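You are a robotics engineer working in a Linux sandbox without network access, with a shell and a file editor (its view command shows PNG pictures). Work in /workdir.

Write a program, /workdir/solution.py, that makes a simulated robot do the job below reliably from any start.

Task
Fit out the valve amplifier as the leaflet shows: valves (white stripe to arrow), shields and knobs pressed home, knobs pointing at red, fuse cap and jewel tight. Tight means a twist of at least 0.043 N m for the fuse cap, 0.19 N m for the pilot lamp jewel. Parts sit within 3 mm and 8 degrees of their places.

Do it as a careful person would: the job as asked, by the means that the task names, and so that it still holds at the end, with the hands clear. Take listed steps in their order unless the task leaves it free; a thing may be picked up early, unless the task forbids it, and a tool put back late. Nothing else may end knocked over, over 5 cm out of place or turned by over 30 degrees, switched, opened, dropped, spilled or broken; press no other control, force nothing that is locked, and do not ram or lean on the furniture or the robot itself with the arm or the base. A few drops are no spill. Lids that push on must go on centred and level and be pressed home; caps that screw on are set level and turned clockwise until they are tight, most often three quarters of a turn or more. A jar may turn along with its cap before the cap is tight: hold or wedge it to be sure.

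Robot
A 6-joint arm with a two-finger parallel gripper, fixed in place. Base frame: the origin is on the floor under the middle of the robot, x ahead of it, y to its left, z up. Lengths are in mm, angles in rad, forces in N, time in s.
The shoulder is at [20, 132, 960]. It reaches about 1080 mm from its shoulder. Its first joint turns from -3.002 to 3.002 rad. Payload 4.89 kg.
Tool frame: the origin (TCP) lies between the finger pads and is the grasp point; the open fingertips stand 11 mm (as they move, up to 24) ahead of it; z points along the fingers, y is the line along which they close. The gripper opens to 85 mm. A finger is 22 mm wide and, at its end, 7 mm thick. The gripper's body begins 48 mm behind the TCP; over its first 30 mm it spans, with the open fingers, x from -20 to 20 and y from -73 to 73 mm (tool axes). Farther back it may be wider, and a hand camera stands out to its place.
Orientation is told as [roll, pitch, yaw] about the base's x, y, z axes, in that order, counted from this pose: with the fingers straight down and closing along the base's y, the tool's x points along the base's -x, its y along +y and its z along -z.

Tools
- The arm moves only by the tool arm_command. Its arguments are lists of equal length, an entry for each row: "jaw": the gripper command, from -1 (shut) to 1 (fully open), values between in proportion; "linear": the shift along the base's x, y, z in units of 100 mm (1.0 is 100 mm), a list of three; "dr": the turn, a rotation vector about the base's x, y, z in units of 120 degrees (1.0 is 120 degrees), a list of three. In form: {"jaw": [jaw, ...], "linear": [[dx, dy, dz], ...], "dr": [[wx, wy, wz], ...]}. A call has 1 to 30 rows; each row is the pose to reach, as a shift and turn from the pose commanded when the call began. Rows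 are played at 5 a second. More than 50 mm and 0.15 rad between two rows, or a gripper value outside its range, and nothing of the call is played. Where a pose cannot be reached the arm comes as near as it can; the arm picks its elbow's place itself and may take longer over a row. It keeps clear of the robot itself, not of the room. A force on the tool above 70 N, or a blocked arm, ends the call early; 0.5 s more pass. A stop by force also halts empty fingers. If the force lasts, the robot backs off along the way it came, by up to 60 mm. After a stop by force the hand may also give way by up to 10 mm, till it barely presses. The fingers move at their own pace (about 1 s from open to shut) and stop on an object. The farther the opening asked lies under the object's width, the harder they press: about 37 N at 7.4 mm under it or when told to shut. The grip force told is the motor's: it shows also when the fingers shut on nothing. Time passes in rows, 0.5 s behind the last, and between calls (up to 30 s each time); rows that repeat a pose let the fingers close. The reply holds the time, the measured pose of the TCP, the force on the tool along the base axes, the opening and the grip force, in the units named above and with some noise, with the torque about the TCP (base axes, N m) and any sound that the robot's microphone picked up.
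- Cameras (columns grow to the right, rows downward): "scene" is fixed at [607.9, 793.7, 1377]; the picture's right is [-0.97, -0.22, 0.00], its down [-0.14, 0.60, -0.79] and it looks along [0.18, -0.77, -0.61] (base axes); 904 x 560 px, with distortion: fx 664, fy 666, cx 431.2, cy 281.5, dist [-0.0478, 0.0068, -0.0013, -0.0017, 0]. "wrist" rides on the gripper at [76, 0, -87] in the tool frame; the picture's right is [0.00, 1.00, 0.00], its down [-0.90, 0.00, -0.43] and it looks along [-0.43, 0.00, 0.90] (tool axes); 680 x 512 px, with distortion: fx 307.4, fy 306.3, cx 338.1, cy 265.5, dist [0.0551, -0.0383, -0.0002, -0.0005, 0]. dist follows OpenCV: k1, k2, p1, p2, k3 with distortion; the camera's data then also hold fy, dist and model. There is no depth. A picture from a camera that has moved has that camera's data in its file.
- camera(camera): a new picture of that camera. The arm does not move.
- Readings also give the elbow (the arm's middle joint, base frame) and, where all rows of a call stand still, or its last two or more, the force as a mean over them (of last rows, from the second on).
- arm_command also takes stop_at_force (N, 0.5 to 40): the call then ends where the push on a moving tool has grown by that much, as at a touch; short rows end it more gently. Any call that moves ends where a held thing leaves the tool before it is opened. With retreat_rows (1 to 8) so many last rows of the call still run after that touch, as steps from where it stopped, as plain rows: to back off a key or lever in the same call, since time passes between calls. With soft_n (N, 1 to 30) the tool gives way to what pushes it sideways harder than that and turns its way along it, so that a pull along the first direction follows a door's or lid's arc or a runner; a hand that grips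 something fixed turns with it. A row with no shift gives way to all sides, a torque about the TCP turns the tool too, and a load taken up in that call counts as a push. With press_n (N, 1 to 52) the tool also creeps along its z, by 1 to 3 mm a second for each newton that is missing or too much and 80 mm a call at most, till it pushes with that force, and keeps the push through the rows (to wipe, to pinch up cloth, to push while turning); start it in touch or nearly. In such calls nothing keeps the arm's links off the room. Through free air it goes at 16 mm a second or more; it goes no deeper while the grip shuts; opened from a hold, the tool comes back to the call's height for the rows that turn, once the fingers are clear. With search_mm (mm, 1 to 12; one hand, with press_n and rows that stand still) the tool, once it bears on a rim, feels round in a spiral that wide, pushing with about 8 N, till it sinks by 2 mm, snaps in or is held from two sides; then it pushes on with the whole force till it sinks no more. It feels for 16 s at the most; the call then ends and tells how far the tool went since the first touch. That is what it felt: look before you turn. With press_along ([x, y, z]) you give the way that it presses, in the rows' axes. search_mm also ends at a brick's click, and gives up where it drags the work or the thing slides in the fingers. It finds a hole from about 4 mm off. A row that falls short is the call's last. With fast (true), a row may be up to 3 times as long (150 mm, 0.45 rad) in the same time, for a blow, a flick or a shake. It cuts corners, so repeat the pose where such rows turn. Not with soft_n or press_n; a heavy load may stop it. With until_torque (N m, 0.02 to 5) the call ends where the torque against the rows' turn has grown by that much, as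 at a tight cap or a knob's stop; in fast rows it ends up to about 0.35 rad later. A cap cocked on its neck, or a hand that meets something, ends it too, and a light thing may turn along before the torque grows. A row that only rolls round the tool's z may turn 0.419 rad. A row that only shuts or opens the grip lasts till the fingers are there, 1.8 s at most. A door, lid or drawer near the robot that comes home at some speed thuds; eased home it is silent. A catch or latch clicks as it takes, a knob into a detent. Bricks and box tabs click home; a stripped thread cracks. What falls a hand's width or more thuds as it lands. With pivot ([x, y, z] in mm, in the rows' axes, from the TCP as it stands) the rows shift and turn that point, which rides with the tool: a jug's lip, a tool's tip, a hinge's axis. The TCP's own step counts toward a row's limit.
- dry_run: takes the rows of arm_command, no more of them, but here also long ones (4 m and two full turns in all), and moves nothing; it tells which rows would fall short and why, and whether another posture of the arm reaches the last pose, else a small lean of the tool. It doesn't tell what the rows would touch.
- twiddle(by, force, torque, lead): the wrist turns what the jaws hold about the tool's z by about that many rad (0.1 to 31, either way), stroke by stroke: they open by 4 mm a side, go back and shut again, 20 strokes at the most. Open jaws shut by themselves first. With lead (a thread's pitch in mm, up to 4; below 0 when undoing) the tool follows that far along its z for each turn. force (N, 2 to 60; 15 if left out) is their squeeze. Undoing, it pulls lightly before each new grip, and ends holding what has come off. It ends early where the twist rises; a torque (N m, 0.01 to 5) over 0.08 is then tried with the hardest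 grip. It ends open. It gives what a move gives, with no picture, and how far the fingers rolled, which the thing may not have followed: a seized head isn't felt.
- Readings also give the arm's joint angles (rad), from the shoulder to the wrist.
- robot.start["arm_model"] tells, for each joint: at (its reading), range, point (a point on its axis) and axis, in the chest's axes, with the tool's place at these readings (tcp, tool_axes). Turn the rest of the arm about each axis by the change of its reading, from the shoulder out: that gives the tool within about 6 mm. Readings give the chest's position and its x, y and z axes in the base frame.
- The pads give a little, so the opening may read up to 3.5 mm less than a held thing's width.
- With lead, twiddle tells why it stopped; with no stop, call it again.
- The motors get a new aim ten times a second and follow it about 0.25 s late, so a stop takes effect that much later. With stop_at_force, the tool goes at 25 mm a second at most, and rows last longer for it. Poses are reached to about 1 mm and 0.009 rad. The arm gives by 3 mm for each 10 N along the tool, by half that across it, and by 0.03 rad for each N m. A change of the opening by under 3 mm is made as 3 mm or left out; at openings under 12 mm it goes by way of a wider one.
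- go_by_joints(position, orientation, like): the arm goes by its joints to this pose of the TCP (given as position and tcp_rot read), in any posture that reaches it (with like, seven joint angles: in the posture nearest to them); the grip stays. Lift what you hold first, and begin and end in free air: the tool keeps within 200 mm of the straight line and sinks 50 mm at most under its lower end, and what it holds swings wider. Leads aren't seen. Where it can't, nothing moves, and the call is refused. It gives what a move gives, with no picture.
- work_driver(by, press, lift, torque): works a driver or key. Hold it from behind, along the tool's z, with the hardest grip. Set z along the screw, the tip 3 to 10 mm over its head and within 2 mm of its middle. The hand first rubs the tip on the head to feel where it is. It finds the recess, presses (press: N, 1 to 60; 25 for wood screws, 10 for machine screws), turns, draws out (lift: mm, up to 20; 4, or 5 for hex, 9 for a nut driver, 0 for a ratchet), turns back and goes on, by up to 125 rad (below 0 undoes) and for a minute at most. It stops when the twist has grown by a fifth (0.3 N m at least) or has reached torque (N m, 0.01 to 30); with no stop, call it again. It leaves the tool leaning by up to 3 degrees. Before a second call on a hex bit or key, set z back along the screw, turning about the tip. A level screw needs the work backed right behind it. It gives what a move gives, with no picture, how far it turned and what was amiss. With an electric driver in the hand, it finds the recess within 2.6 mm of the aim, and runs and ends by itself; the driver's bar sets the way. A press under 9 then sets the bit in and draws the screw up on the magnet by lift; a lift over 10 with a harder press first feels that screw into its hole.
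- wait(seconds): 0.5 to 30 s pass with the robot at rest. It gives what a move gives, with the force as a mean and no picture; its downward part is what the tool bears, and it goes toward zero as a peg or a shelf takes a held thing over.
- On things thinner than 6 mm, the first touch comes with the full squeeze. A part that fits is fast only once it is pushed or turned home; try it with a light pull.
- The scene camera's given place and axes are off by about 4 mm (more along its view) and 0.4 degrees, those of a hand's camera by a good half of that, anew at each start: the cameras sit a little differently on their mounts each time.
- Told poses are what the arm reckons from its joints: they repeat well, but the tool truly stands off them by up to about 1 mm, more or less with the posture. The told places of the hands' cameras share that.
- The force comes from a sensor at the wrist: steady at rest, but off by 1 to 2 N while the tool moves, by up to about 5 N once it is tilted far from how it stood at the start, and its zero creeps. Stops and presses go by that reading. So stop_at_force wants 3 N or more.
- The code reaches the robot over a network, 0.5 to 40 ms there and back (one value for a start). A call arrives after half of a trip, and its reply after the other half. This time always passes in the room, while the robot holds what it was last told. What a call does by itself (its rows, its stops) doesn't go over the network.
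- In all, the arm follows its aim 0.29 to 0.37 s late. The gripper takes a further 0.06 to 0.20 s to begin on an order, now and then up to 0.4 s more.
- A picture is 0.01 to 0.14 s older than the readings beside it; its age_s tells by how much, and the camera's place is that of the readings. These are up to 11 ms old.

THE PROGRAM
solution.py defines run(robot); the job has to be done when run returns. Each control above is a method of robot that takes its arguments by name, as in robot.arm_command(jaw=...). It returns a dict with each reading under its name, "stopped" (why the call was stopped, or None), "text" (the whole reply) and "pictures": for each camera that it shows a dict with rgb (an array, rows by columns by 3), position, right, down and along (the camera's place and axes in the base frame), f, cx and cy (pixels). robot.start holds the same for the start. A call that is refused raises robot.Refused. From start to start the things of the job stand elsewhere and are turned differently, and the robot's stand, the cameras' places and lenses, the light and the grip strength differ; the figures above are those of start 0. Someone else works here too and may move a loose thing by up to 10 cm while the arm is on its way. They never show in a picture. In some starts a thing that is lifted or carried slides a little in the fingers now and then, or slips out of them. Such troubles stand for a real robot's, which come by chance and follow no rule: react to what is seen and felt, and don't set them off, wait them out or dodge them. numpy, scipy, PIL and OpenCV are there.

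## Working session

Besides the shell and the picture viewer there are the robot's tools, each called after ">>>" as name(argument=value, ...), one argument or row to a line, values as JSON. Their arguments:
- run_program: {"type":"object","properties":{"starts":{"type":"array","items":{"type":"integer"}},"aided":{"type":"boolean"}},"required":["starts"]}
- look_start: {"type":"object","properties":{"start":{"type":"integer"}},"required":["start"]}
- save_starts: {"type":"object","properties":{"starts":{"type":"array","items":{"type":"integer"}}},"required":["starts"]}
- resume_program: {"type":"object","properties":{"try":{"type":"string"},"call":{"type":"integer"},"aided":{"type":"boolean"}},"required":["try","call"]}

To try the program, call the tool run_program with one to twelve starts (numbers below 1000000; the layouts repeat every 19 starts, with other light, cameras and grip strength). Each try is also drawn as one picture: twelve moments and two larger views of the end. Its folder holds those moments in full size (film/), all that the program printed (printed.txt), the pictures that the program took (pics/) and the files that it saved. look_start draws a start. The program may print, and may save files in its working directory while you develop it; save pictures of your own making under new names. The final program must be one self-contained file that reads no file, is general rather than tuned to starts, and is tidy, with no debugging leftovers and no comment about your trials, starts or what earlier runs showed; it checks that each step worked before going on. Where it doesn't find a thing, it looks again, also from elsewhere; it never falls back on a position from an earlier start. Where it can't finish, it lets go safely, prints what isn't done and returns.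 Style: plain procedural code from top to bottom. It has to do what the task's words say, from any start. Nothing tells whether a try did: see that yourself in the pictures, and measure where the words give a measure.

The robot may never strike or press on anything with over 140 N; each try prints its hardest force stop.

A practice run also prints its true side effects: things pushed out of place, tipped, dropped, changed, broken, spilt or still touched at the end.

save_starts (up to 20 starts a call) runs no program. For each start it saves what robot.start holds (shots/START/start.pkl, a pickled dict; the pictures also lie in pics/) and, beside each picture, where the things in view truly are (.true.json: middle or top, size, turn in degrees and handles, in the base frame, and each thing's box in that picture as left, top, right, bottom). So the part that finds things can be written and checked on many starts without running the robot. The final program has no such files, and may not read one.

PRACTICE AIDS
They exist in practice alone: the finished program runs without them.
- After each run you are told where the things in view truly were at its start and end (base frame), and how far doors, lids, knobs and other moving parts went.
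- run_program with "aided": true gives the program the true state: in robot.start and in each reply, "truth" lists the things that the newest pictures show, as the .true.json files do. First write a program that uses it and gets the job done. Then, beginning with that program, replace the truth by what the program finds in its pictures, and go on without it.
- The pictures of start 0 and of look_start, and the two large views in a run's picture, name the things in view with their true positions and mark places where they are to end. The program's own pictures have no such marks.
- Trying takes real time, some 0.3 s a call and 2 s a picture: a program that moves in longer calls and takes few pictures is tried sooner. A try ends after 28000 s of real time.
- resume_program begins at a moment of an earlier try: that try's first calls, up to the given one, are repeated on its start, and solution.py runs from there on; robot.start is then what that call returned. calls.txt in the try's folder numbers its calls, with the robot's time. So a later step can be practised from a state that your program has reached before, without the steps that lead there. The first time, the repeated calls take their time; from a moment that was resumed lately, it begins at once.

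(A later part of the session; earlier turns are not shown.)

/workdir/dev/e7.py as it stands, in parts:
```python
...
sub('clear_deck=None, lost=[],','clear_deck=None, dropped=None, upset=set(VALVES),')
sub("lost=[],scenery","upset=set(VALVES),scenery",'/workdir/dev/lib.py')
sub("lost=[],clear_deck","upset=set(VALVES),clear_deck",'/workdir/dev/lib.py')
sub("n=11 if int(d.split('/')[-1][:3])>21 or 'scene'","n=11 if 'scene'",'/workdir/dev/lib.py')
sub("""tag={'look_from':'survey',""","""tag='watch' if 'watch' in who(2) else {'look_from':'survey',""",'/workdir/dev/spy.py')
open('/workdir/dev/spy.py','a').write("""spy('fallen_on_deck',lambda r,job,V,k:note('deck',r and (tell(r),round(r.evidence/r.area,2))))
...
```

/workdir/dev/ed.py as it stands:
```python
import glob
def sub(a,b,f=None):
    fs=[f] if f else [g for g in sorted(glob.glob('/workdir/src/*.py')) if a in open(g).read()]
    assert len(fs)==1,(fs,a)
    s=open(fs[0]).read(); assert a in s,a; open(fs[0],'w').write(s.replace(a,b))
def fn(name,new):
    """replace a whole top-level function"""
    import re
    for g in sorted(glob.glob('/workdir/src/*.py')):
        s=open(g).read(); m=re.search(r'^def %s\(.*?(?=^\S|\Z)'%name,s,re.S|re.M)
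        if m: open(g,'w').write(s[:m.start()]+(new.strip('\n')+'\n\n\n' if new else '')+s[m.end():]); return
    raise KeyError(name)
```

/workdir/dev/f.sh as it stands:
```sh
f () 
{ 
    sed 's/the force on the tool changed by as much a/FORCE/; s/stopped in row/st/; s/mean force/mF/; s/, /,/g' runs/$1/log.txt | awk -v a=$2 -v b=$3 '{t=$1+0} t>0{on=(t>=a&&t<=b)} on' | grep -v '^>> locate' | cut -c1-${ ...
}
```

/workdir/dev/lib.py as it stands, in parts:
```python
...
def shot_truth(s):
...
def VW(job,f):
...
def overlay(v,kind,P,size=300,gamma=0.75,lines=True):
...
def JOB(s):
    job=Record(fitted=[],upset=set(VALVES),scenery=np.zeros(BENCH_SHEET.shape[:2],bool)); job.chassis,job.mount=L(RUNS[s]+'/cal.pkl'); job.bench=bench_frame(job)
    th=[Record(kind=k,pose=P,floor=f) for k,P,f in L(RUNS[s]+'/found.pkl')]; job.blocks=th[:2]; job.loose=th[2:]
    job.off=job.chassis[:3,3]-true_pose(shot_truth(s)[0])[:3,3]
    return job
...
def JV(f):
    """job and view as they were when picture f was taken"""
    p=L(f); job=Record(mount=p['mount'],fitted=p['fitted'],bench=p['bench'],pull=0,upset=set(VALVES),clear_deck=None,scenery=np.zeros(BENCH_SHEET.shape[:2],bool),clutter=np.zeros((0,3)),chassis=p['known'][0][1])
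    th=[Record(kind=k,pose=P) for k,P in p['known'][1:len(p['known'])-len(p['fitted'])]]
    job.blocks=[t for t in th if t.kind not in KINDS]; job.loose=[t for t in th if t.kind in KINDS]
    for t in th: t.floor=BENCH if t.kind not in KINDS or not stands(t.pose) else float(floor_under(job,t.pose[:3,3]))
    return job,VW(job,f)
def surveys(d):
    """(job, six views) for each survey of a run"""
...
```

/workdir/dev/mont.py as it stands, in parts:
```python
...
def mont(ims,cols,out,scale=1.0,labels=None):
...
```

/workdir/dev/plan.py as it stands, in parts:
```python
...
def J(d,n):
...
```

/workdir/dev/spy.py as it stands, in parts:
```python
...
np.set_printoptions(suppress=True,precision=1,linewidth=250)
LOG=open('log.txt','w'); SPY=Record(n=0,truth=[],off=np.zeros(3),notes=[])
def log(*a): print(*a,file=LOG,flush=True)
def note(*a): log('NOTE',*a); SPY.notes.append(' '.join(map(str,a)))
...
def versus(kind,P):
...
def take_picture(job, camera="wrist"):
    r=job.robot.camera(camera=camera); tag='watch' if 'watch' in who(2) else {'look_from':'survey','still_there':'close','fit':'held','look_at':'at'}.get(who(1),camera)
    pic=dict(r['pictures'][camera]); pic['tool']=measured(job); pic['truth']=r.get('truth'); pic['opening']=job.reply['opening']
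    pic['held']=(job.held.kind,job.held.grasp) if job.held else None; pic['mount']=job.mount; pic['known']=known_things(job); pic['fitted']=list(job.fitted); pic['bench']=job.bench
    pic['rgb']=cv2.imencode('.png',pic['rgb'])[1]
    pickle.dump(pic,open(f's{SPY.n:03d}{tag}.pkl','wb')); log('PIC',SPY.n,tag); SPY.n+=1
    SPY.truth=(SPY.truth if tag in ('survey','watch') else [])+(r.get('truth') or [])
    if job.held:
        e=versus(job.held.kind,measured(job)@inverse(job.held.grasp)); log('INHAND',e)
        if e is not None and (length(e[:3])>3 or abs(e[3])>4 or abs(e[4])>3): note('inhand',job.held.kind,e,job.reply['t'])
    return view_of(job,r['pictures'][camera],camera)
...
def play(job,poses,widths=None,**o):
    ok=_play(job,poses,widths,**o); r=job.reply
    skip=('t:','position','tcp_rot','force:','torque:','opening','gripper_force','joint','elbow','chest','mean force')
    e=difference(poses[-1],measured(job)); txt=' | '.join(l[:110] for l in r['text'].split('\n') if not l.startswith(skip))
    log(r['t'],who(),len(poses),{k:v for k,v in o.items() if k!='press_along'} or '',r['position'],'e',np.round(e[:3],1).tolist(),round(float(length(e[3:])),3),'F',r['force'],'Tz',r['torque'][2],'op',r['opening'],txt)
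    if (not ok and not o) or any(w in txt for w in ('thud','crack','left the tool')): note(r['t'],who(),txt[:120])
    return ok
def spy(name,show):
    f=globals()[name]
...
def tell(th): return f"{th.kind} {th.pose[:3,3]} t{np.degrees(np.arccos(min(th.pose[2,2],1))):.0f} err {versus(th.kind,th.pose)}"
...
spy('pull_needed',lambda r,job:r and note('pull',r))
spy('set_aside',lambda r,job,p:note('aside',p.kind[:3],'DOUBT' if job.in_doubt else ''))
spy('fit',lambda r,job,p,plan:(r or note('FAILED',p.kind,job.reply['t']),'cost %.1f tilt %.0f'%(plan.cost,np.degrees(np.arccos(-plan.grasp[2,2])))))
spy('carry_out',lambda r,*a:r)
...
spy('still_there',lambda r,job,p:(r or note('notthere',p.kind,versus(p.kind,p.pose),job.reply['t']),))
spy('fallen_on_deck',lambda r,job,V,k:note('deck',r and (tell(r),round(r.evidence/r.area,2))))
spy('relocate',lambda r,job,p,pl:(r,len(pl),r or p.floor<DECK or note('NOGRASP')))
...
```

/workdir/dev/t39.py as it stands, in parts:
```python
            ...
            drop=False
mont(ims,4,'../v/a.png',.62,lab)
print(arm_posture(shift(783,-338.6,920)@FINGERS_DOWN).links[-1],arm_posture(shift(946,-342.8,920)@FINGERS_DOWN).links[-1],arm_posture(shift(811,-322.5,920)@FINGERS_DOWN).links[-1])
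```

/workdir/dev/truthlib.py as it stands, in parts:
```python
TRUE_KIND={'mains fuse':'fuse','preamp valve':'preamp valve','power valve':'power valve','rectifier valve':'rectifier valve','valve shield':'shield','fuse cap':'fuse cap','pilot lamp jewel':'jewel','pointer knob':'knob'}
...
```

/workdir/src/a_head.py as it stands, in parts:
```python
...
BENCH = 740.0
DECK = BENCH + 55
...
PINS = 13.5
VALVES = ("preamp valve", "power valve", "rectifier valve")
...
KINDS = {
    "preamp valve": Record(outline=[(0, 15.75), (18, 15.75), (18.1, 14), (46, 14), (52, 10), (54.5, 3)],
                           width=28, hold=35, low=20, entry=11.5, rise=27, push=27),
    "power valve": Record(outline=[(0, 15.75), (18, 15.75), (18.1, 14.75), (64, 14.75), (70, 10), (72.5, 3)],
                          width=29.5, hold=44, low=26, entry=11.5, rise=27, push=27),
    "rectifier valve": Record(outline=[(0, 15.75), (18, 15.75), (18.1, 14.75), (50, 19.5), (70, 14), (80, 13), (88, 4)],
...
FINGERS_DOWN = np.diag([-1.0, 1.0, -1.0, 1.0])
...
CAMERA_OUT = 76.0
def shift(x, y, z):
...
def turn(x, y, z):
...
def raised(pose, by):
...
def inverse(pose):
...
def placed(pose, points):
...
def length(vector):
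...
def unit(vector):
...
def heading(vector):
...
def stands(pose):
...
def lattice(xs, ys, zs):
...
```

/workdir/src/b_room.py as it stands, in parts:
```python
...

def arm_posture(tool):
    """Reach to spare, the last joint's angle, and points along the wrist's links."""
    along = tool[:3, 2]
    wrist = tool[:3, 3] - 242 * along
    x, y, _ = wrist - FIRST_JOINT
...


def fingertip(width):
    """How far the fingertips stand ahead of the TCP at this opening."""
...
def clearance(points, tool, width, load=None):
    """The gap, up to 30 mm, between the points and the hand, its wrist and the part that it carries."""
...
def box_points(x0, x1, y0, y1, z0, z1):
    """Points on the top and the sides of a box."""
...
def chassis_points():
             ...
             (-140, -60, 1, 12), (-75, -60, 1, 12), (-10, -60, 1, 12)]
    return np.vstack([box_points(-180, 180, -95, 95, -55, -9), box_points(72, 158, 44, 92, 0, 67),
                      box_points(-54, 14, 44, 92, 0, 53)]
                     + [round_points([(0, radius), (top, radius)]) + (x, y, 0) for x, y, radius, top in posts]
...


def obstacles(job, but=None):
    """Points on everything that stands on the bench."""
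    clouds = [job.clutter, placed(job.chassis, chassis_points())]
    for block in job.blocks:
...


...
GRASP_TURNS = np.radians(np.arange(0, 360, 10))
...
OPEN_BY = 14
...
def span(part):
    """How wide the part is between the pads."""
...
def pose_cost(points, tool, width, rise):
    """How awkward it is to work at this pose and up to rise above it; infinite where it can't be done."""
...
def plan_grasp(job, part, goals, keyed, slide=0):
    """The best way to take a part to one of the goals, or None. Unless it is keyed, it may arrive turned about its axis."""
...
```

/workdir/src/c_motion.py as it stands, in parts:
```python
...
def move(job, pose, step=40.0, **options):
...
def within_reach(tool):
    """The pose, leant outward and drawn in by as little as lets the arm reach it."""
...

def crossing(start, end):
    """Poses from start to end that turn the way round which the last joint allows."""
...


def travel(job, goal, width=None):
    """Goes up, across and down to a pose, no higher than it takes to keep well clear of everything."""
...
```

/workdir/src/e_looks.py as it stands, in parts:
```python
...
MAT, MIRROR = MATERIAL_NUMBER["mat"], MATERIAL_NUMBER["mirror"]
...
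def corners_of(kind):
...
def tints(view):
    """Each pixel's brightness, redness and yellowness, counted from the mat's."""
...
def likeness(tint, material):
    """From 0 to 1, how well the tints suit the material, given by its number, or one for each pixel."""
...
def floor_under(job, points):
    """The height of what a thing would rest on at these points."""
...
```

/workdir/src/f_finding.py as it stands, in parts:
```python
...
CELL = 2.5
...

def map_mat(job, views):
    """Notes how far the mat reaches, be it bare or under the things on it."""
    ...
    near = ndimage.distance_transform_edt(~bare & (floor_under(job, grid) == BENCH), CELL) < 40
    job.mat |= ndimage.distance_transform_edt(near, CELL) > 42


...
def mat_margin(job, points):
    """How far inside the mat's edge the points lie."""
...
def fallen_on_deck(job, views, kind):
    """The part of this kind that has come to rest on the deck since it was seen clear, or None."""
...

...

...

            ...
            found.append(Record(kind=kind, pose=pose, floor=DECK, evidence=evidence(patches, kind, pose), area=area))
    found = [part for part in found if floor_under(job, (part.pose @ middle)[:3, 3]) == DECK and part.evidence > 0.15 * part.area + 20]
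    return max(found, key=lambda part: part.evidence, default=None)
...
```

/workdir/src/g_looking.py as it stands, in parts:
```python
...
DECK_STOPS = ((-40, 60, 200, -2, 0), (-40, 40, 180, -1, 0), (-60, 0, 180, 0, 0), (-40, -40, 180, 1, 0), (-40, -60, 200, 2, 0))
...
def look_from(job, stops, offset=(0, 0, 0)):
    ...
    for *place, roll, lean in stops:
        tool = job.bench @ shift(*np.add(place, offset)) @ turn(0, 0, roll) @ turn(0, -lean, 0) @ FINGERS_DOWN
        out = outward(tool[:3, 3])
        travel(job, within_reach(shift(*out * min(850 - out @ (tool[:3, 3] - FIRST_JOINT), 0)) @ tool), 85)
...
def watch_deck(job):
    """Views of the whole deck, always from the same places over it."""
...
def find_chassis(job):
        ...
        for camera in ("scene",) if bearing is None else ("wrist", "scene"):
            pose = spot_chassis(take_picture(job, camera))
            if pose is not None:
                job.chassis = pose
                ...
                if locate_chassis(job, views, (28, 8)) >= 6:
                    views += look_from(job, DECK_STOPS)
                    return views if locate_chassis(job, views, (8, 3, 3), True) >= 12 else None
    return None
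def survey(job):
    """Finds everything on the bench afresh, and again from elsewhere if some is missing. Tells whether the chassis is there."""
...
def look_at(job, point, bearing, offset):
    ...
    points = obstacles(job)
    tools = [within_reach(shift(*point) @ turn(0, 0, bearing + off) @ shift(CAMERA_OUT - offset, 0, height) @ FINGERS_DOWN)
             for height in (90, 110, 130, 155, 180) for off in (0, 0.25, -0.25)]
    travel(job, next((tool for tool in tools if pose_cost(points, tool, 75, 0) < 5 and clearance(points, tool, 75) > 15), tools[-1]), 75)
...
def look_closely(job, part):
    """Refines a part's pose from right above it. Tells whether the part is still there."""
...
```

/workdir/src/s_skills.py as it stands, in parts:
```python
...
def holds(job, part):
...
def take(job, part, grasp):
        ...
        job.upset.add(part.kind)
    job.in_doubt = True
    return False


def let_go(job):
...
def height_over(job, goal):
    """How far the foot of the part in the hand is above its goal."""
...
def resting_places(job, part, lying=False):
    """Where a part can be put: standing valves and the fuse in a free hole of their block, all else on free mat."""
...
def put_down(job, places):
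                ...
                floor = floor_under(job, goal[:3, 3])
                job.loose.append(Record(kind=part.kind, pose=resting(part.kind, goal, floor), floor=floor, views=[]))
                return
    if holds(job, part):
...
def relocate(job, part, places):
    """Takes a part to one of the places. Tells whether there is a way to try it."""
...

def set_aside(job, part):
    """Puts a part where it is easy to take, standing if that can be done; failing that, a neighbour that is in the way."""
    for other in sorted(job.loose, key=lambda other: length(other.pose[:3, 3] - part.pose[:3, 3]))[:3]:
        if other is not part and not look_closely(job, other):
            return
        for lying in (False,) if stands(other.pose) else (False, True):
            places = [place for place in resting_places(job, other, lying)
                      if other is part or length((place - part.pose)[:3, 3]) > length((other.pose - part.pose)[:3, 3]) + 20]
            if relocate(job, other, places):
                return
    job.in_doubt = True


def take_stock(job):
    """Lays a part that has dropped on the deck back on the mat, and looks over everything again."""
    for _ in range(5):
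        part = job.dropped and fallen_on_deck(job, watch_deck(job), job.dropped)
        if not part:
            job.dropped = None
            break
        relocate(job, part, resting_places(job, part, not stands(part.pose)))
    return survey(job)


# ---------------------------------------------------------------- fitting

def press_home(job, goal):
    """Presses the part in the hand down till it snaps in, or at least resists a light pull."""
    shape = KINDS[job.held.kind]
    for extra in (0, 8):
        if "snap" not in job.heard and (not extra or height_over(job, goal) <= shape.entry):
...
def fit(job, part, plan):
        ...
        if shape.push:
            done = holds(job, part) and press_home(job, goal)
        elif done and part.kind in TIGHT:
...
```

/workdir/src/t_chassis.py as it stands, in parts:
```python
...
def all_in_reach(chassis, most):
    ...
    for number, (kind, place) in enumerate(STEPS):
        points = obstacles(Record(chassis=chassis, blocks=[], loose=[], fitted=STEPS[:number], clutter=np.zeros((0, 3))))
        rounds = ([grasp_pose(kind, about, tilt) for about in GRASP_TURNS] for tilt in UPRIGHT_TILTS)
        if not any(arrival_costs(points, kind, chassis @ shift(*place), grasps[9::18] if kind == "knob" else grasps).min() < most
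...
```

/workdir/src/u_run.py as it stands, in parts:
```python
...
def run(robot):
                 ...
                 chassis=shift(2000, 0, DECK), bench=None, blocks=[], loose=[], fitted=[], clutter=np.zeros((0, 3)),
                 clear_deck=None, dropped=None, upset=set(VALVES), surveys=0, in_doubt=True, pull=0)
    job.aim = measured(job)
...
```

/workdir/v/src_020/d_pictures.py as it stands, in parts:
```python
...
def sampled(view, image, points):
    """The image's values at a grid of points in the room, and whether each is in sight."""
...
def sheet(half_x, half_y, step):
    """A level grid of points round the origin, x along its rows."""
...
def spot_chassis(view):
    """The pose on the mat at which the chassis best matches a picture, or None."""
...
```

View /workdir/v/a.png

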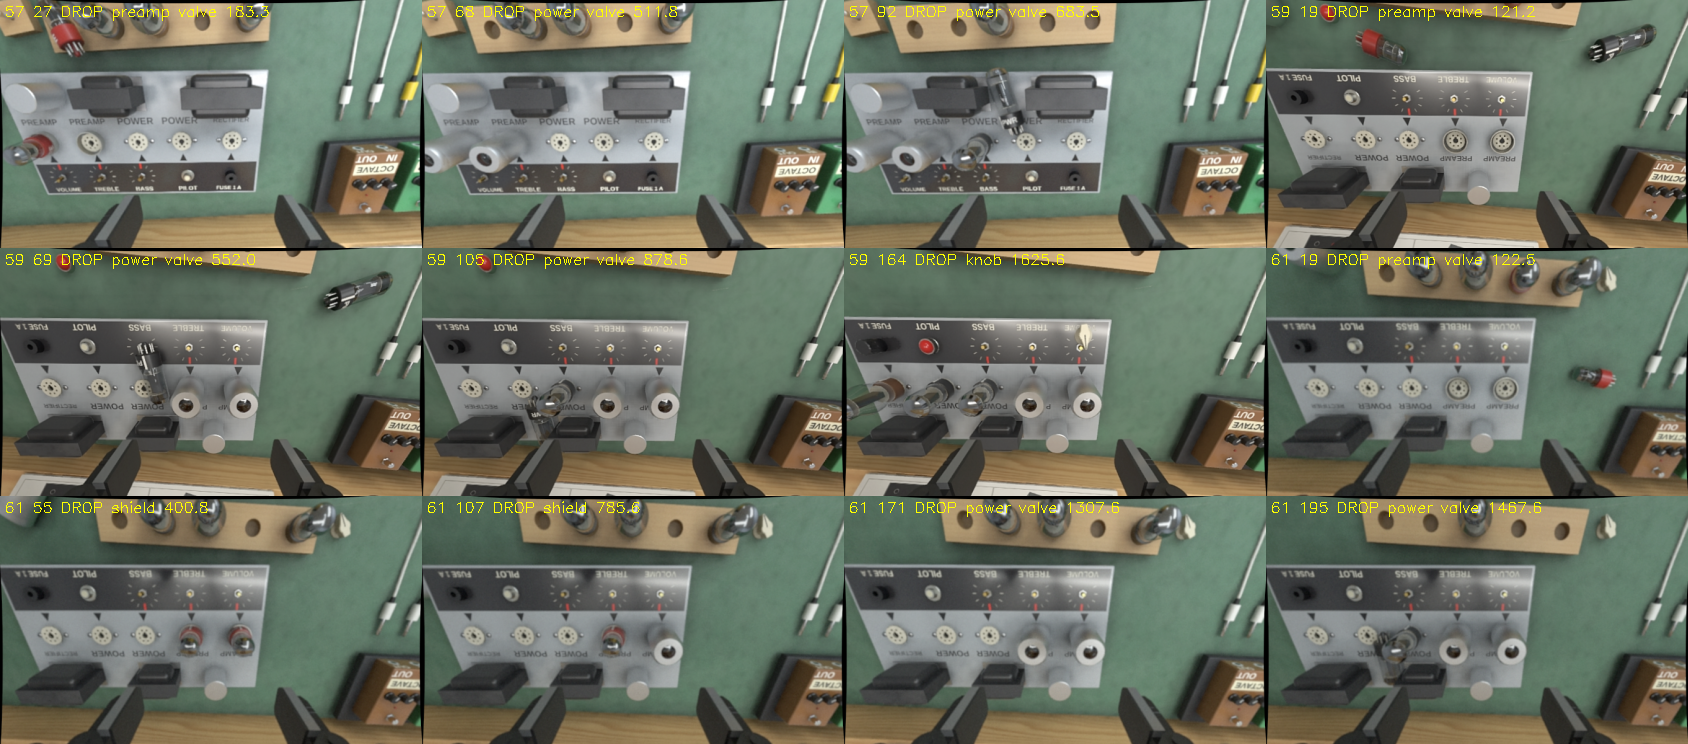

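```bash
cd /workdir && . dev/f.sh; f 022_start61 1495 1520 170 | grep -v PIC | head -8; cd dev; cat > e9.py <<'E'
from ed import *
sub('''box_points(72, 158, 44, 92, 0, 67),
                      box_points(-54, 14, 44, 92, 0, 53)]''','''box_points(72, 158, 57, 79, 0, 67), box_points(80, 150, 44, 92, 0, 59),
                      box_points(-54, 14, 57, 79, 0, 53), box_points(-47, 7, 44, 92, 0, 47)]''')
sub('''    clouds = [job.clutter, placed(job.chassis, chassis_points())]''',
    '''    clouds = [job.clutter, placed(job.chassis, chassis_points()), placed(job.wall, WALL_POINTS)]''')
sub('''def arm_posture(tool):''','''# The wall's frame stands on the bench at the mat's right-hand end, with y pointing out of the wall.
WALL_POINTS = lattice(range(-500, 301, 25), 0, range(0, 501, 25))
NO_WALL = shift(0, -3000, BENCH)


def arm_posture(tool):''')
sub('''clutter=np.zeros((0, 3))))
        rounds''','''clutter=np.zeros((0, 3)), wall=NO_WALL))
        rounds''')
sub('clear_deck=None, dropped=None,','wall=NO_WALL, clear_deck=None, dropped=None,')
sub('''def crossing(start, end):''','''def off_wall(job, tool):
    """The pose, shifted by as much as keeps the wrist clear of the wall."""
    gap = placed(inverse(job.wall), arm_posture(tool).links)[:, 1].min() - 85
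    return shift(*job.wall[:3, 1] * max(-1.2 * gap, 0)) @ tool


def crossing(start, end):''')
sub('''        tool = job.bench @ shift(*np.add(place, offset)) @ turn(0, 0, roll) @ turn(0, -lean, 0) @ FINGERS_DOWN
''','''        tool = off_wall(job, job.bench @ shift(*np.add(place, offset)) @ turn(0, 0, roll) @ turn(0, -lean, 0) @ FINGERS_DOWN)
''')
sub('''    tools = [within_reach(shift(*point) @ turn(0, 0, bearing + off) @ shift(CAMERA_OUT - offset, 0, height) @ FINGERS_DOWN)
''','''    tools = [within_reach(off_wall(job, shift(*point) @ turn(0, 0, bearing + off) @ shift(CAMERA_OUT - offset, 0, height) @ FINGERS_DOWN))
''')
sub('''def map_mat(job, views):''','''def find_wall(job, views):
    """Notes the wall, which runs along the mat's right-hand end."""
    grid = placed(job.bench, sheet(450, 1000, 5))
    bare = np.any([np.logical_and(*sampled(view, np.uint8(likeness(tints(view), MAT) > 0.7), grid)) for view in views], axis=0)
    patches, _ = ndimage.label(ndimage.binary_opening(bare, iterations=2))
    mat = grid[(patches > 0) & (np.bincount(patches.ravel())[patches] > 600)]
    corners = cv2.boxPoints(cv2.minAreaRect(np.float32(mat[:, :2])))
    ends = corners[np.argsort(corners @ job.bench[:2, 1])[:2]]
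    along = (ends[1] - ends[0]) * np.sign((ends[1] - ends[0]) @ job.bench[:2, 0])
    job.wall = shift(*ends.mean(0), BENCH) @ turn(0, 0, heading(along)) @ shift(0, -12, 0)


def map_mat(job, views):''')
sub('''    job.mat |= ndimage.distance_transform_edt(near, CELL) > 42''',
    '''    job.mat |= (ndimage.distance_transform_edt(near, CELL) > 42) & (placed(inverse(job.wall), grid)[..., 1] > 70)''')
sub('''            pose = spot_chassis(take_picture(job, camera))
''','''            overview = take_picture(job, camera)
            pose = spot_chassis(overview)
''')
sub('''                    views += look_from(job, DECK_STOPS)
''','''                    find_wall(job, views + [overview])
                    views += look_from(job, DECK_STOPS)
''')
sub('part.evidence > 0.15 * part.area + 20','part.evidence > 0.35 * part.area + 20')
sub('''        job.in_doubt = True
        return None
    return pose''','''        job.in_doubt = True
        job.upset |= {part.kind} & set(KINDS) if hasattr(part, "handled") else set()
        return None
    return pose''')
sub('''floor), floor=floor, views=[]))
                return''','''floor), floor=floor, views=[], handled=True))
                return''')
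sub('''            done = holds(job, part) and press_home(job, goal)''','''            done = holds(job, part) and height_over(job, goal) < shape.entry + 26 and press_home(job, goal)''')
sub('''def set_aside(job, part):''','''def coax(job, part):
    """Sweeps a fallen part towards more room, with the shut fingers behind it or else rolling on top of it."""
    points, (top, radius) = obstacles(job, part), np.max(KINDS[part.kind].outline, axis=0)
    axis = placed(part.pose, lattice(0, 0, np.linspace(-PINS * (part.kind in VALVES), top, 9)))
    walls, options = cKDTree(points[points[:, 2] > part.floor + 14][:, :2]), []
    for quarter, on_top in ((0, False), (2, False), (1, False), (3, False), (1, True), (3, True)):
        frame = shift(*axis[4]) @ turn(0, 0, heading(part.pose[:, 2]) + quarter * np.pi / 2)
        back = -3 if on_top else -radius - 15 if quarter % 2 else placed(inverse(frame), axis)[:, 0].min() - 15
        tip = frame @ shift(back, 0, radius - 3 if on_top else part.floor + radius - 2 - axis[4, 2])
        tools = [tip @ turn(lean, nod, 0) @ turn(0, 0, roll) @ FINGERS_DOWN @ shift(0, 0, -fingertip(0))
                 for lean in (0, -0.3, 0.3) for nod in (0, -0.3, 0.3) for roll in GRASP_TURNS[::9]]
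        costs = np.array([pose_cost(points, tool, 0, 40) / 3 for tool in tools])
        for distance in range(15, 31 if on_top else 181, 15):
            sweep = shift(*frame[:3, 0] * distance)
            room = np.minimum(walls.query(placed(sweep, axis[1:-1])[:, :2])[0] - radius, 30)
            middle = placed(sweep, axis[3:6])
            if room.min() < -9 or (floor_under(job, middle) != part.floor).any() or mat_margin(job, middle).min() < 15:
                break
            costs = np.maximum(costs, [pose_cost(points, sweep @ tool, 0, 40) / 3 for tool in tools])
            options.append((costs.min() - room.mean() + distance / 12, tools[np.argmin(costs)], sweep))
    options = sorted((option for option in options if option[0] < np.inf), key=lambda option: option[0])
    if options:
        job.sweeps += 1
        _, tool, sweep = options[0 if job.sweeps % 2 else job.sweeps // 2 % len(options)]
        if travel(job, within_reach(raised(tool, 40)), 0):
            move(job, tool, step=5, stop_at_force=4)
            move(job, sweep @ job.aim, step=4, stop_at_force=10)
            move(job, within_reach(shift(*-3 * unit(sweep[:3, 3])) @ raised(job.aim, 40)), step=10)
    job.in_doubt = True


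def set_aside(job, part):''')
fn('set_aside','''
def set_aside(job, part):
    """Puts a part where it is easy to take, standing if that can be done; failing that, a neighbour that is in the way."""
    def apart(pose):
        return length((pose - part.pose)[:3, 3])

    for other in sorted(job.loose, key=lambda other: apart(other.pose))[:3]:
        if apart(other.pose) > 130:
            break
        if other is not part and not look_closely(job, other):
            return
        for lying in (False,) if stands(other.pose) else (False, True):
            places = [place for place in resting_places(job, other, lying) if other is part or apart(place) > apart(other.pose) + 20]
            if relocate(job, other, places):
                return
        if other is part and not stands(part.pose) and coax(job, part):
            return
    job.in_doubt = True
''')
sub('''step=10)
    job.in_doubt = True


def set_aside''','''step=10)
        job.in_doubt = True
    return bool(options)


def set_aside''')
fn('take_stock','''
def take_stock(job):
    """Lays a part that has dropped on the deck back on the mat, and looks over everything again."""
    gripped_at = np.zeros(3)
    for _ in range(12):
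        part = job.dropped and fallen_on_deck(job, watch_deck(job), job.dropped)
        if not part:
            job.dropped = None
            return survey(job)
        middle = placed(part.pose, corners_of(part.kind)).mean(0)
        if length(middle - gripped_at) > 15 and relocate(job, part, resting_places(job, part, not stands(part.pose))):
            gripped_at = middle
        else:
            gripped_at = np.zeros(3)
            coax(job, part)
    return False
''')
sub("upset=set(VALVES),scenery","wall=NO_WALL,upset=set(VALVES),scenery",'/workdir/dev/lib.py')
sub("upset=set(VALVES),clear_deck","wall=p.get('wall',NO_WALL),sweeps=0,upset=set(VALVES),clear_deck",'/workdir/dev/lib.py')
sub("pic['bench']=job.bench","pic['bench']=job.bench; pic['wall']=job.wall",'/workdir/dev/spy.py')
sub('surveys=0,','surveys=0, sweeps=0,')
E
python e9.py; cat > t40.py <<'E'
from lib import *
for d in sorted(glob.glob('../runs/020_*')+glob.glob('../runs/022_*')+glob.glob('../runs/014_*')):
    job,V=next(surveys(d)); sc=VW(job,d+'/s000scene.pkl'); find_wall(job,V[:6]); a=job.wall; find_wall(job,V[:6]+[sc]); s=int(d.split('start')[1])
    print(s,s%19,'%.0f %.0f | %.0f %.0f  chassis %.0f'%(a[1,3],np.degrees(heading(a[:,0])),job.wall[1,3],np.degrees(heading(job.wall[:,0])),placed(inverse(job.wall),job.chassis[:3,3])[1]),'parts %.0f'%min(placed(inverse(job.wall),t['centre'])[1] for t in shot_truth(s) if t['name'] in TRUE_KIND),'links %.0f'%min(placed(inverse(job.wall),arm_posture(v.tool).links)[:,1].min() for v in V))
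E
export OMP_NUM_THREADS=1; python t40.py
```

```text
1506.3 travel<take 32  [834.0,146.8,866.8] e [-0.1,0.2,0.5] 0.007 F [0.5,2.3,-0.2] Tz 0.04 op 44.3 hardest press of base,trunk or arm so far: 77 N | stops so far: 9
>> still_there 0.0s (True,)
1507.3 move<take 2  [834.5,149.7,862.7] e [0.4,-0.2,0.1] 0.007 F [-0.3,1.7,0.5] Tz -0.03 op 44.3 hardest press of base,trunk or arm so far: 77 N | stops so far: 9
1509.8 take<relocate 7 {'stop_at_force': 8} [834.2,175.1,835.5] e [-0.1,-9.0,11.4] 0.007 F [-0.6,2.2,1.9] Tz -0.04 op 43.9 hardest press of base,trunk or arm so far: 77 N
1511.0 move<take 3  [833.5,136.4,876.9] e [-0.5,-1.0,-0.7] 0.0 F [-0.8,1.9,0.1] Tz -0.09 op 44.3 hardest press of base,trunk or arm so far: 77 N | stops so far: 9
>> relocate 3.1s (True,3,True)
1519.3 travel<look_from 30  [818.5,278.3,974.1] e [-0.1,0.1,-0.9] 0.006 F [0.2,-0.7,0.3] Tz 0.01 op 85.3 hardest press of base,trunk or arm so far: 77 N | stops so far: 9
23 4 -389 -0 | -389 -0  chassis 617 parts 303 links 245
24 5 -740 -0 | -763 -0  chassis 626 parts 384 links 336
26 7 -439 -0 | -439 -0  chassis 703 parts 402 links 309
27 8 -925 -45 | -925 -45  chassis 643 parts 364 links 330
30 11 -437 -0 | -464 0  chassis 806 parts 450 links 413
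32 13 -388 -0 | -388 -0  chassis 595 parts 264 links 246
33 14 -388 0 | -388 -0  chassis 678 parts 399 links 294
34 15 -391 0 | -391 0  chassis 562 parts 364 links 208
35 16 -437 0 | -437 -0  chassis 736 parts 394 links 355
36 17 -387 0 | -387 0  chassis 718 parts 399 links 337
37 18 -587 0 | -597 0  chassis 603 parts 378 links 269
47 9 -588 0 | -588 0  chassis 625 parts 400 links 298
33 14 -388 0 | -387 -0  chassis 678 parts 399 links 294
38 0 -488 0 | -491 -0  chassis 695 parts 307 links 334
41 3 -783 -45 | -787 -45  chassis 668 parts 370 links 297
43 5 -740 0 | -741 -0  chassis 603 parts 362 links 317
45 7 -439 0 | -454 0  chassis 718 parts 417 links 321
48 10 -437 0 | -437 0  chassis 585 parts 405 links 223
49 11 -438 0 | -438 -0  chassis 780 parts 424 links 395
50 12 -389 -0 | -389 0  chassis 659 parts 380 links 296
52 14 -389 0 | -388 0  chassis 677 parts 401 links 303
54 16 -438 0 | -438 -0  chassis 737 parts 395 links 350
55 17 -387 0 | -397 0  chassis 727 parts 409 links 339
56 18 -587 0 | -587 0  chassis 593 parts 368 links 267
57 0 -488 0 | -488 0  chassis 692 parts 304 links 331
58 1 -441 -0 | -450 -0  chassis 596 parts 392 links 239
59 2 -589 -0 | -595 0  chassis 630 parts 369 links 282
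61 4 -390 0 | -390 0  chassis 618 parts 304 links 247
```

```bash
cd /workdir/dev; python - <<'E'
from ed import *
sub('''            overview = take_picture(job, camera)
            pose = spot_chassis(overview)
''','''            pose = spot_chassis(take_picture(job, camera))
''')
sub('find_wall(job, views + [overview])','find_wall(job, views)')
sub('''            if room.min() < -9 or (floor_under(job, middle) != part.floor).any() or mat_margin(job, middle).min() < 15:
''','''            off_mat = part.floor == BENCH and mat_margin(job, middle).min() < 15
            if room.min() < -9 or off_mat or (floor_under(job, middle) != part.floor).any():
''')
open('/workdir/dev/spy.py','a').write("spy('coax',lambda r,job,p:note('coax',r))\n")
sub("note('deck',r and (tell(r),round(r.evidence/r.area,2)))","(r and note('deck',versus(r.kind,r.pose),'%.2f'%(r.evidence/r.area)),r and tell(r))",'/workdir/dev/spy.py')
sub("    return ok\ndef spy","    if len(job.fitted)!=SPY.step: SPY.step,SPY.since=len(job.fitted),r['t']\n    if r['t']-SPY.since>900: raise RuntimeError('stuck')\n    return ok\ndef spy",'/workdir/dev/spy.py')
sub("SPY=Record(n=0,","SPY=Record(n=0,step=-1,since=0,",'/workdir/dev/spy.py')
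sub("[-600:]","[-160:]",'/workdir/dev/spy.py')
sub("'chest','mean force')","'chest','mean force','stops so far','hardest press')",'/workdir/dev/spy.py')
E
cat > t41.py <<'E'
from plan import *
import lib
ims=[]
for d,n0,n in (('022_start57',None,92),('022_start61',None,195),('022_start59',None,105)):
    job0=J(d,0); job,_=JV(f'../runs/{d}/s{n:03d}watch.pkl'); job.mat=job0.mat; job.clutter=job0.clutter
    W=sorted(glob.glob(f'../runs/{d}/s*watch.pkl')); i=W.index(f'../runs/{d}/s{n:03d}watch.pkl')
    def ld(fs):
        V=[]
        for f in fs: j,v=JV(f); v.deck=v.matrix@j.chassis[:,[0,1,3]]; V.append(v)
        return V
    job.clear_deck=ld(W[i-4:i]); V=ld(W[i:i+4]); t0=time.time(); p=fallen_on_deck(job,V,'power valve'); print(d,time.time()-t0,(inverse(job.chassis)@p.pose)[:3,2:].T)
    ims+=[overlay(v,p.kind,p.pose,280) for v in V]
    places=resting_places(job,p,True)
    for s in (0,-12,12,-24,-32):
        pl=plan_grasp(job,p,places,False,s)
        if pl: T=inverse(job.chassis)@p.pose@pl.grasp; print(' slide',s,'cost %.1f'%pl.cost,T[:3,3],T[:3,2],T[:3,1],clearance(obstacles(job),p.pose@pl.grasp,43.5))
    def tr(job,P,*a,**k): job.aim=P; T=inverse(job.chassis)@P; print('   ',placed(T,(0,0,24)),T[:3,2],T[:3,1]); return True
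    lib.travel=lib.move=tr; t0=time.time(); print(coax(job,p),time.time()-t0)
mont(ims,4,'../v/a.png')
E
export OMP_NUM_THREADS=1; python t41.py
```

```text
022_start57 1.6299614906311035 [[-0.24  0.97  0.08]
 [48.89 26.96 15.58]]
    [55.72 -0.66 53.75] [ 0.  0. -1.] [ 0.24 -0.97  0.  ]
    [55.72 -0.66 13.75] [ 0.  0. -1.] [ 0.24 -0.97  0.  ]
    [52.12 13.9  13.75] [ 0.  0. -1.] [ 0.24 -0.97  0.  ]
    [52.84 10.99 53.75] [ 0.  0. -1.] [ 0.24 -0.97  0.  ]
True 0.44551825523376465
022_start61 1.541062593460083 [[ 0.04  1.   -0.02]
 [32.28  3.22 16.18]]
 slide -24 cost 12.0 [44.76 20.76 29.1 ] [-0.65  0.14 -0.74] [-0.75  0.04  0.66] 3.2611771976319153
    [30.33 32.8  68.22] [ 0.  0. -1.] [-1.    0.04  0.  ]
    [30.33 32.8  28.22] [ 0.  0. -1.] [-1.    0.04  0.  ]
    [45.32 32.27 28.22] [ 0.  0. -1.] [-1.    0.04  0.  ]
    [42.32 32.38 68.22] [ 0.  0. -1.] [-1.    0.04  0.  ]
True 0.46047234535217285
022_start59 1.419548511505127 [[ 0.1  -0.98  0.14]
 [34.93 77.63 15.59]]
 slide 0 cost 10.2 [48.71 28.15 35.93] [-0.51  0.34 -0.79] [-0.84 -0.01  0.54] 4.679876532349866
 slide 12 cost 7.9 [50.29 18.59 38.18] [-0.53  0.22 -0.82] [-0.84 -0.01  0.54] 7.833187967591628
    [44.   -8.68 53.75] [ 0.  0. -1.] [-0.1   0.99  0.  ]
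    [44.   -8.68 13.75] [ 0.  0. -1.] [-0.1   0.99  0.  ]
    [42.43  6.24 13.75] [ 0.  0. -1.] [-0.1   0.99  0.  ]
    [42.75  3.25 53.75] [ 0.  0. -1.] [-0.1   0.99  0.  ]
True 0.3545234203338623
```

View /workdir/v/a.png

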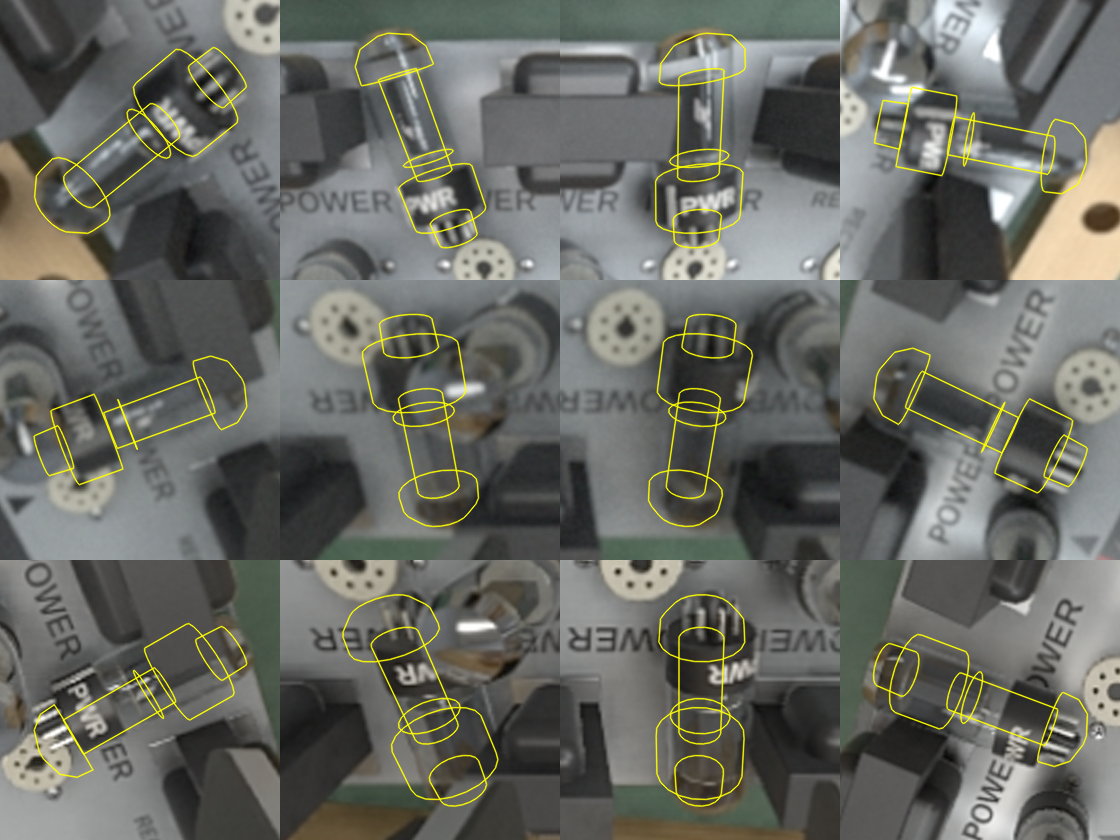

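```bash
cd /workdir/dev; python - <<'E'
from ed import *
fn('coax','''
def sweeps_for(job, part):
    """Ways to sweep a fallen part to where it can be gripped, best first: the shut hand's pose, and its shift from there."""
    points, (top, radius) = obstacles(job, part), np.max(KINDS[part.kind].outline, axis=0)
    axis = placed(part.pose, lattice(0, 0, np.linspace(-PINS * (part.kind in VALVES), top, 9)))
    along = turn(0, 0, heading(part.pose[:, 2]))
    grips = [shift(*point) @ along @ turn(0, nod, 0) @ turn(0, 0, roll) @ FINGERS_DOWN @ shift(0, 0, -20)
             for point in axis[2:7] for nod in (0, -0.4, 0.4) for roll in (0, np.pi)]
    walls, options = cKDTree(points[points[:, 2] > part.floor + 14][:, :2]), []
    for quarter, on_top in ((0, False), (2, False), (1, False), (3, False), (1, True), (3, True)):
        frame = shift(*axis[4]) @ along @ turn(0, 0, quarter * np.pi / 2)
        back = -3 if on_top else -radius - 16 if quarter % 2 else placed(inverse(frame), axis)[:, 0].min() - 16
        tip = frame @ shift(back, 0, radius - 4 if on_top else part.floor + radius - 2 - axis[4, 2])
        tools = [tip @ turn(lean, nod, 0) @ turn(0, 0, roll) @ FINGERS_DOWN @ shift(0, 0, -fingertip(0))
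                 for lean in (0, -0.15, 0.15) for nod in (0, -0.3, 0.3, -0.6, 0.6) for roll in GRASP_TURNS[::9]]
        costs = np.array([pose_cost(points, tool, 0, 40) for tool in tools])
        for distance in range(15, 31 if on_top else 181, 15):
            sweep = shift(*frame[:3, 0] * distance)
            moved = placed(sweep, axis)
            room = np.minimum(walls.query(moved[1:-1, :2])[0] - radius, 30)
            off_mat = part.floor == BENCH and mat_margin(job, moved).min() < 10
            if room.min() < -12 or off_mat or (floor_under(job, moved[2:7]) != part.floor).any():
                break
            costs = np.maximum(costs, [pose_cost(points, sweep @ tool, 0, 40) for tool in tools])
            grip = min([12] + [pose_cost(points, sweep @ grip, span(part) + OPEN_BY, 25) for grip in grips])
            options.append((costs.min() / 3 + grip - room.mean() / 5 + distance / 25, tools[np.argmin(costs)], sweep))
    return [option[1:] for option in sorted(options, key=lambda option: option[0]) if option[0] < np.inf]


def coax(job, part):
    """Pushes or rolls a fallen part out of a tight spot with the shut fingers. Tells whether there is a way to try it."""
    options = sweeps_for(job, part)
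    if options:
        job.sweeps, job.in_doubt = job.sweeps + 1, True
        tool, sweep = options[0 if job.sweeps % 3 else job.sweeps % len(options)]
        if travel(job, within_reach(raised(tool, 40)), 0):
            move(job, tool, step=5, stop_at_force=4)
            move(job, sweep @ job.aim, step=4, stop_at_force=10)
            move(job, within_reach(shift(*-3 * unit(sweep[:3, 3])) @ raised(job.aim, 40)), step=10)
    return bool(options)
''')
E
sed -i 's/^    def tr(job/    for T,S in sweeps_for(job,p)[:4]: print("  opt",placed(inverse(job.chassis)@T,(0,0,24)),job.chassis[:3,:3].T@T[:3,2],job.chassis[:3,:3].T@S[:3,3])\n    continue\n    def tr(job/' t41.py; export OMP_NUM_THREADS=1; python t41.py
```

```text
022_start57 1.8165433406829834 [[-0.24  0.97  0.08]
 [48.89 26.96 15.58]]
  opt [55.96 -1.63 13.75] [ 0.15  0.04 -0.99] [-3.6  14.56  0.  ]
  opt [38.91 54.78 29.82] [ 0.  0. -1.] [14.56  3.6   0.  ]
022_start61 1.6654534339904785 [[ 0.04  1.   -0.02]
 [32.28  3.22 16.18]]
 slide -24 cost 12.0 [44.76 20.76 29.1 ] [-0.65  0.14 -0.74] [-0.75  0.04  0.66] 3.2611771976319153
  opt [35.41 91.65 13.75] [-0.15  0.01 -0.99] [  -3.72 -104.93    0.  ]
  opt [35.41 91.65 13.75] [-0.15  0.01 -0.99] [ -3.19 -89.94   0.  ]
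  opt [35.41 91.65 13.75] [-0.15  0.01 -0.99] [ -2.12 -59.96   0.  ]
  opt [35.41 91.65 13.75] [-0.15  0.01 -0.99] [ -1.59 -44.97   0.  ]
022_start59 1.487372875213623 [[ 0.1  -0.98  0.14]
 [34.93 77.63 15.59]]
 slide 0 cost 10.2 [48.71 28.15 35.93] [-0.51  0.34 -0.79] [-0.84 -0.01  0.54] 4.679876532349866
 slide 12 cost 7.9 [50.29 18.59 38.18] [-0.53  0.22 -0.82] [-0.84 -0.01  0.54] 7.833187967591628
  opt [ 31.86 106.84  13.75] [-0.18  0.28 -0.94] [  6.27 -59.67   0.  ]
  opt [ 31.86 106.84  13.75] [-0.18  0.28 -0.94] [  7.84 -74.59   0.  ]
  opt [ 31.86 106.84  13.75] [-0.18  0.28 -0.94] [  9.41 -89.51   0.  ]
  opt [ 31.86 106.84  13.75] [-0.18  0.28 -0.94] [  10.97 -104.42    0.  ]
```

```bash
cd /workdir/dev; sed "s/,('022_start61',None,195),('022_start59',None,105))/,)/" t41.py > t42.py; cat >> t42.py <<'E'
points=obstacles(job,p); C=inverse(job.chassis)
print([(q.kind,(C@q.pose)[:3,3]) for q in job.loose if q.kind in VALVES])
axis = placed(p.pose, lattice(0, 0, np.linspace(-PINS, 72.5, 9))); frame=shift(*axis[4])@turn(0,0,heading(p.pose[:,2])+np.pi)
tip=frame@shift(-59,0,DECK+13.75-axis[4,2])
for nod in (0,-.3,.3,-.6,.6):
  for roll in (0,np.pi/2,np.pi):
    T=tip@turn(0,nod,0)@turn(0,0,roll)@FINGERS_DOWN@shift(0,0,-24)
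    print(nod,round(roll,1),np.array([clearance(points,shift(*frame[:3,0]*d)@T,0) for d in range(0,91,15)]),round(arm_posture(T).roll,2))
E
python t42.py
```

```text
022_start57 1.8113694190979004 [[-0.24  0.97  0.08]
 [48.89 26.96 15.58]]
  opt [55.96 -1.63 13.75] [ 0.15  0.04 -0.99] [-3.6  14.56  0.  ]
  opt [38.91 54.78 29.82] [ 0.  0. -1.] [14.56  3.6   0.  ]
[('rectifier valve', array([ 33.33, 151.68, -35.  ]))]
0 0 [4.79 0.   0.   0.   0.   0.   3.29] -0.05
0 1.6 [1.59 5.91 5.91 5.91 6.35 8.79 9.65] -1.62
0 3.1 [4.79 0.   0.   0.   0.   0.   3.29] 3.09
-0.3 0 [0.   5.85 0.   0.   0.   0.   0.  ] -0.05
-0.3 1.6 [0.   0.   7.38 3.23 1.37 3.22 6.7 ] -1.63
-0.3 3.1 [0.   5.85 0.   0.   0.   0.   0.  ] 3.09
0.3 0 [0.   0.   0.   0.   0.   0.   3.74] -0.04
0.3 1.6 [ 1.37  3.15  6.02  8.81  9.65  9.66 15.12] -1.61
0.3 3.1 [0.   0.   0.   0.   0.   0.   3.74] 3.1
-0.6 0 [0.   0.   1.42 0.   0.   0.   0.  ] -0.05
-0.6 1.6 [0.   0.   0.   0.   0.   1.37 2.69] -1.62
-0.6 3.1 [0.   0.   1.42 0.   0.   0.   0.  ] 3.09
0.6 0 [0.  0.  0.  0.  0.  0.  7.3] -0.03
0.6 1.6 [ 1.37  3.03  6.57  9.65  9.72 15.21 18.23] -1.61
0.6 3.1 [0.  0.  0.  0.  0.  0.  7.3] 3.11
```

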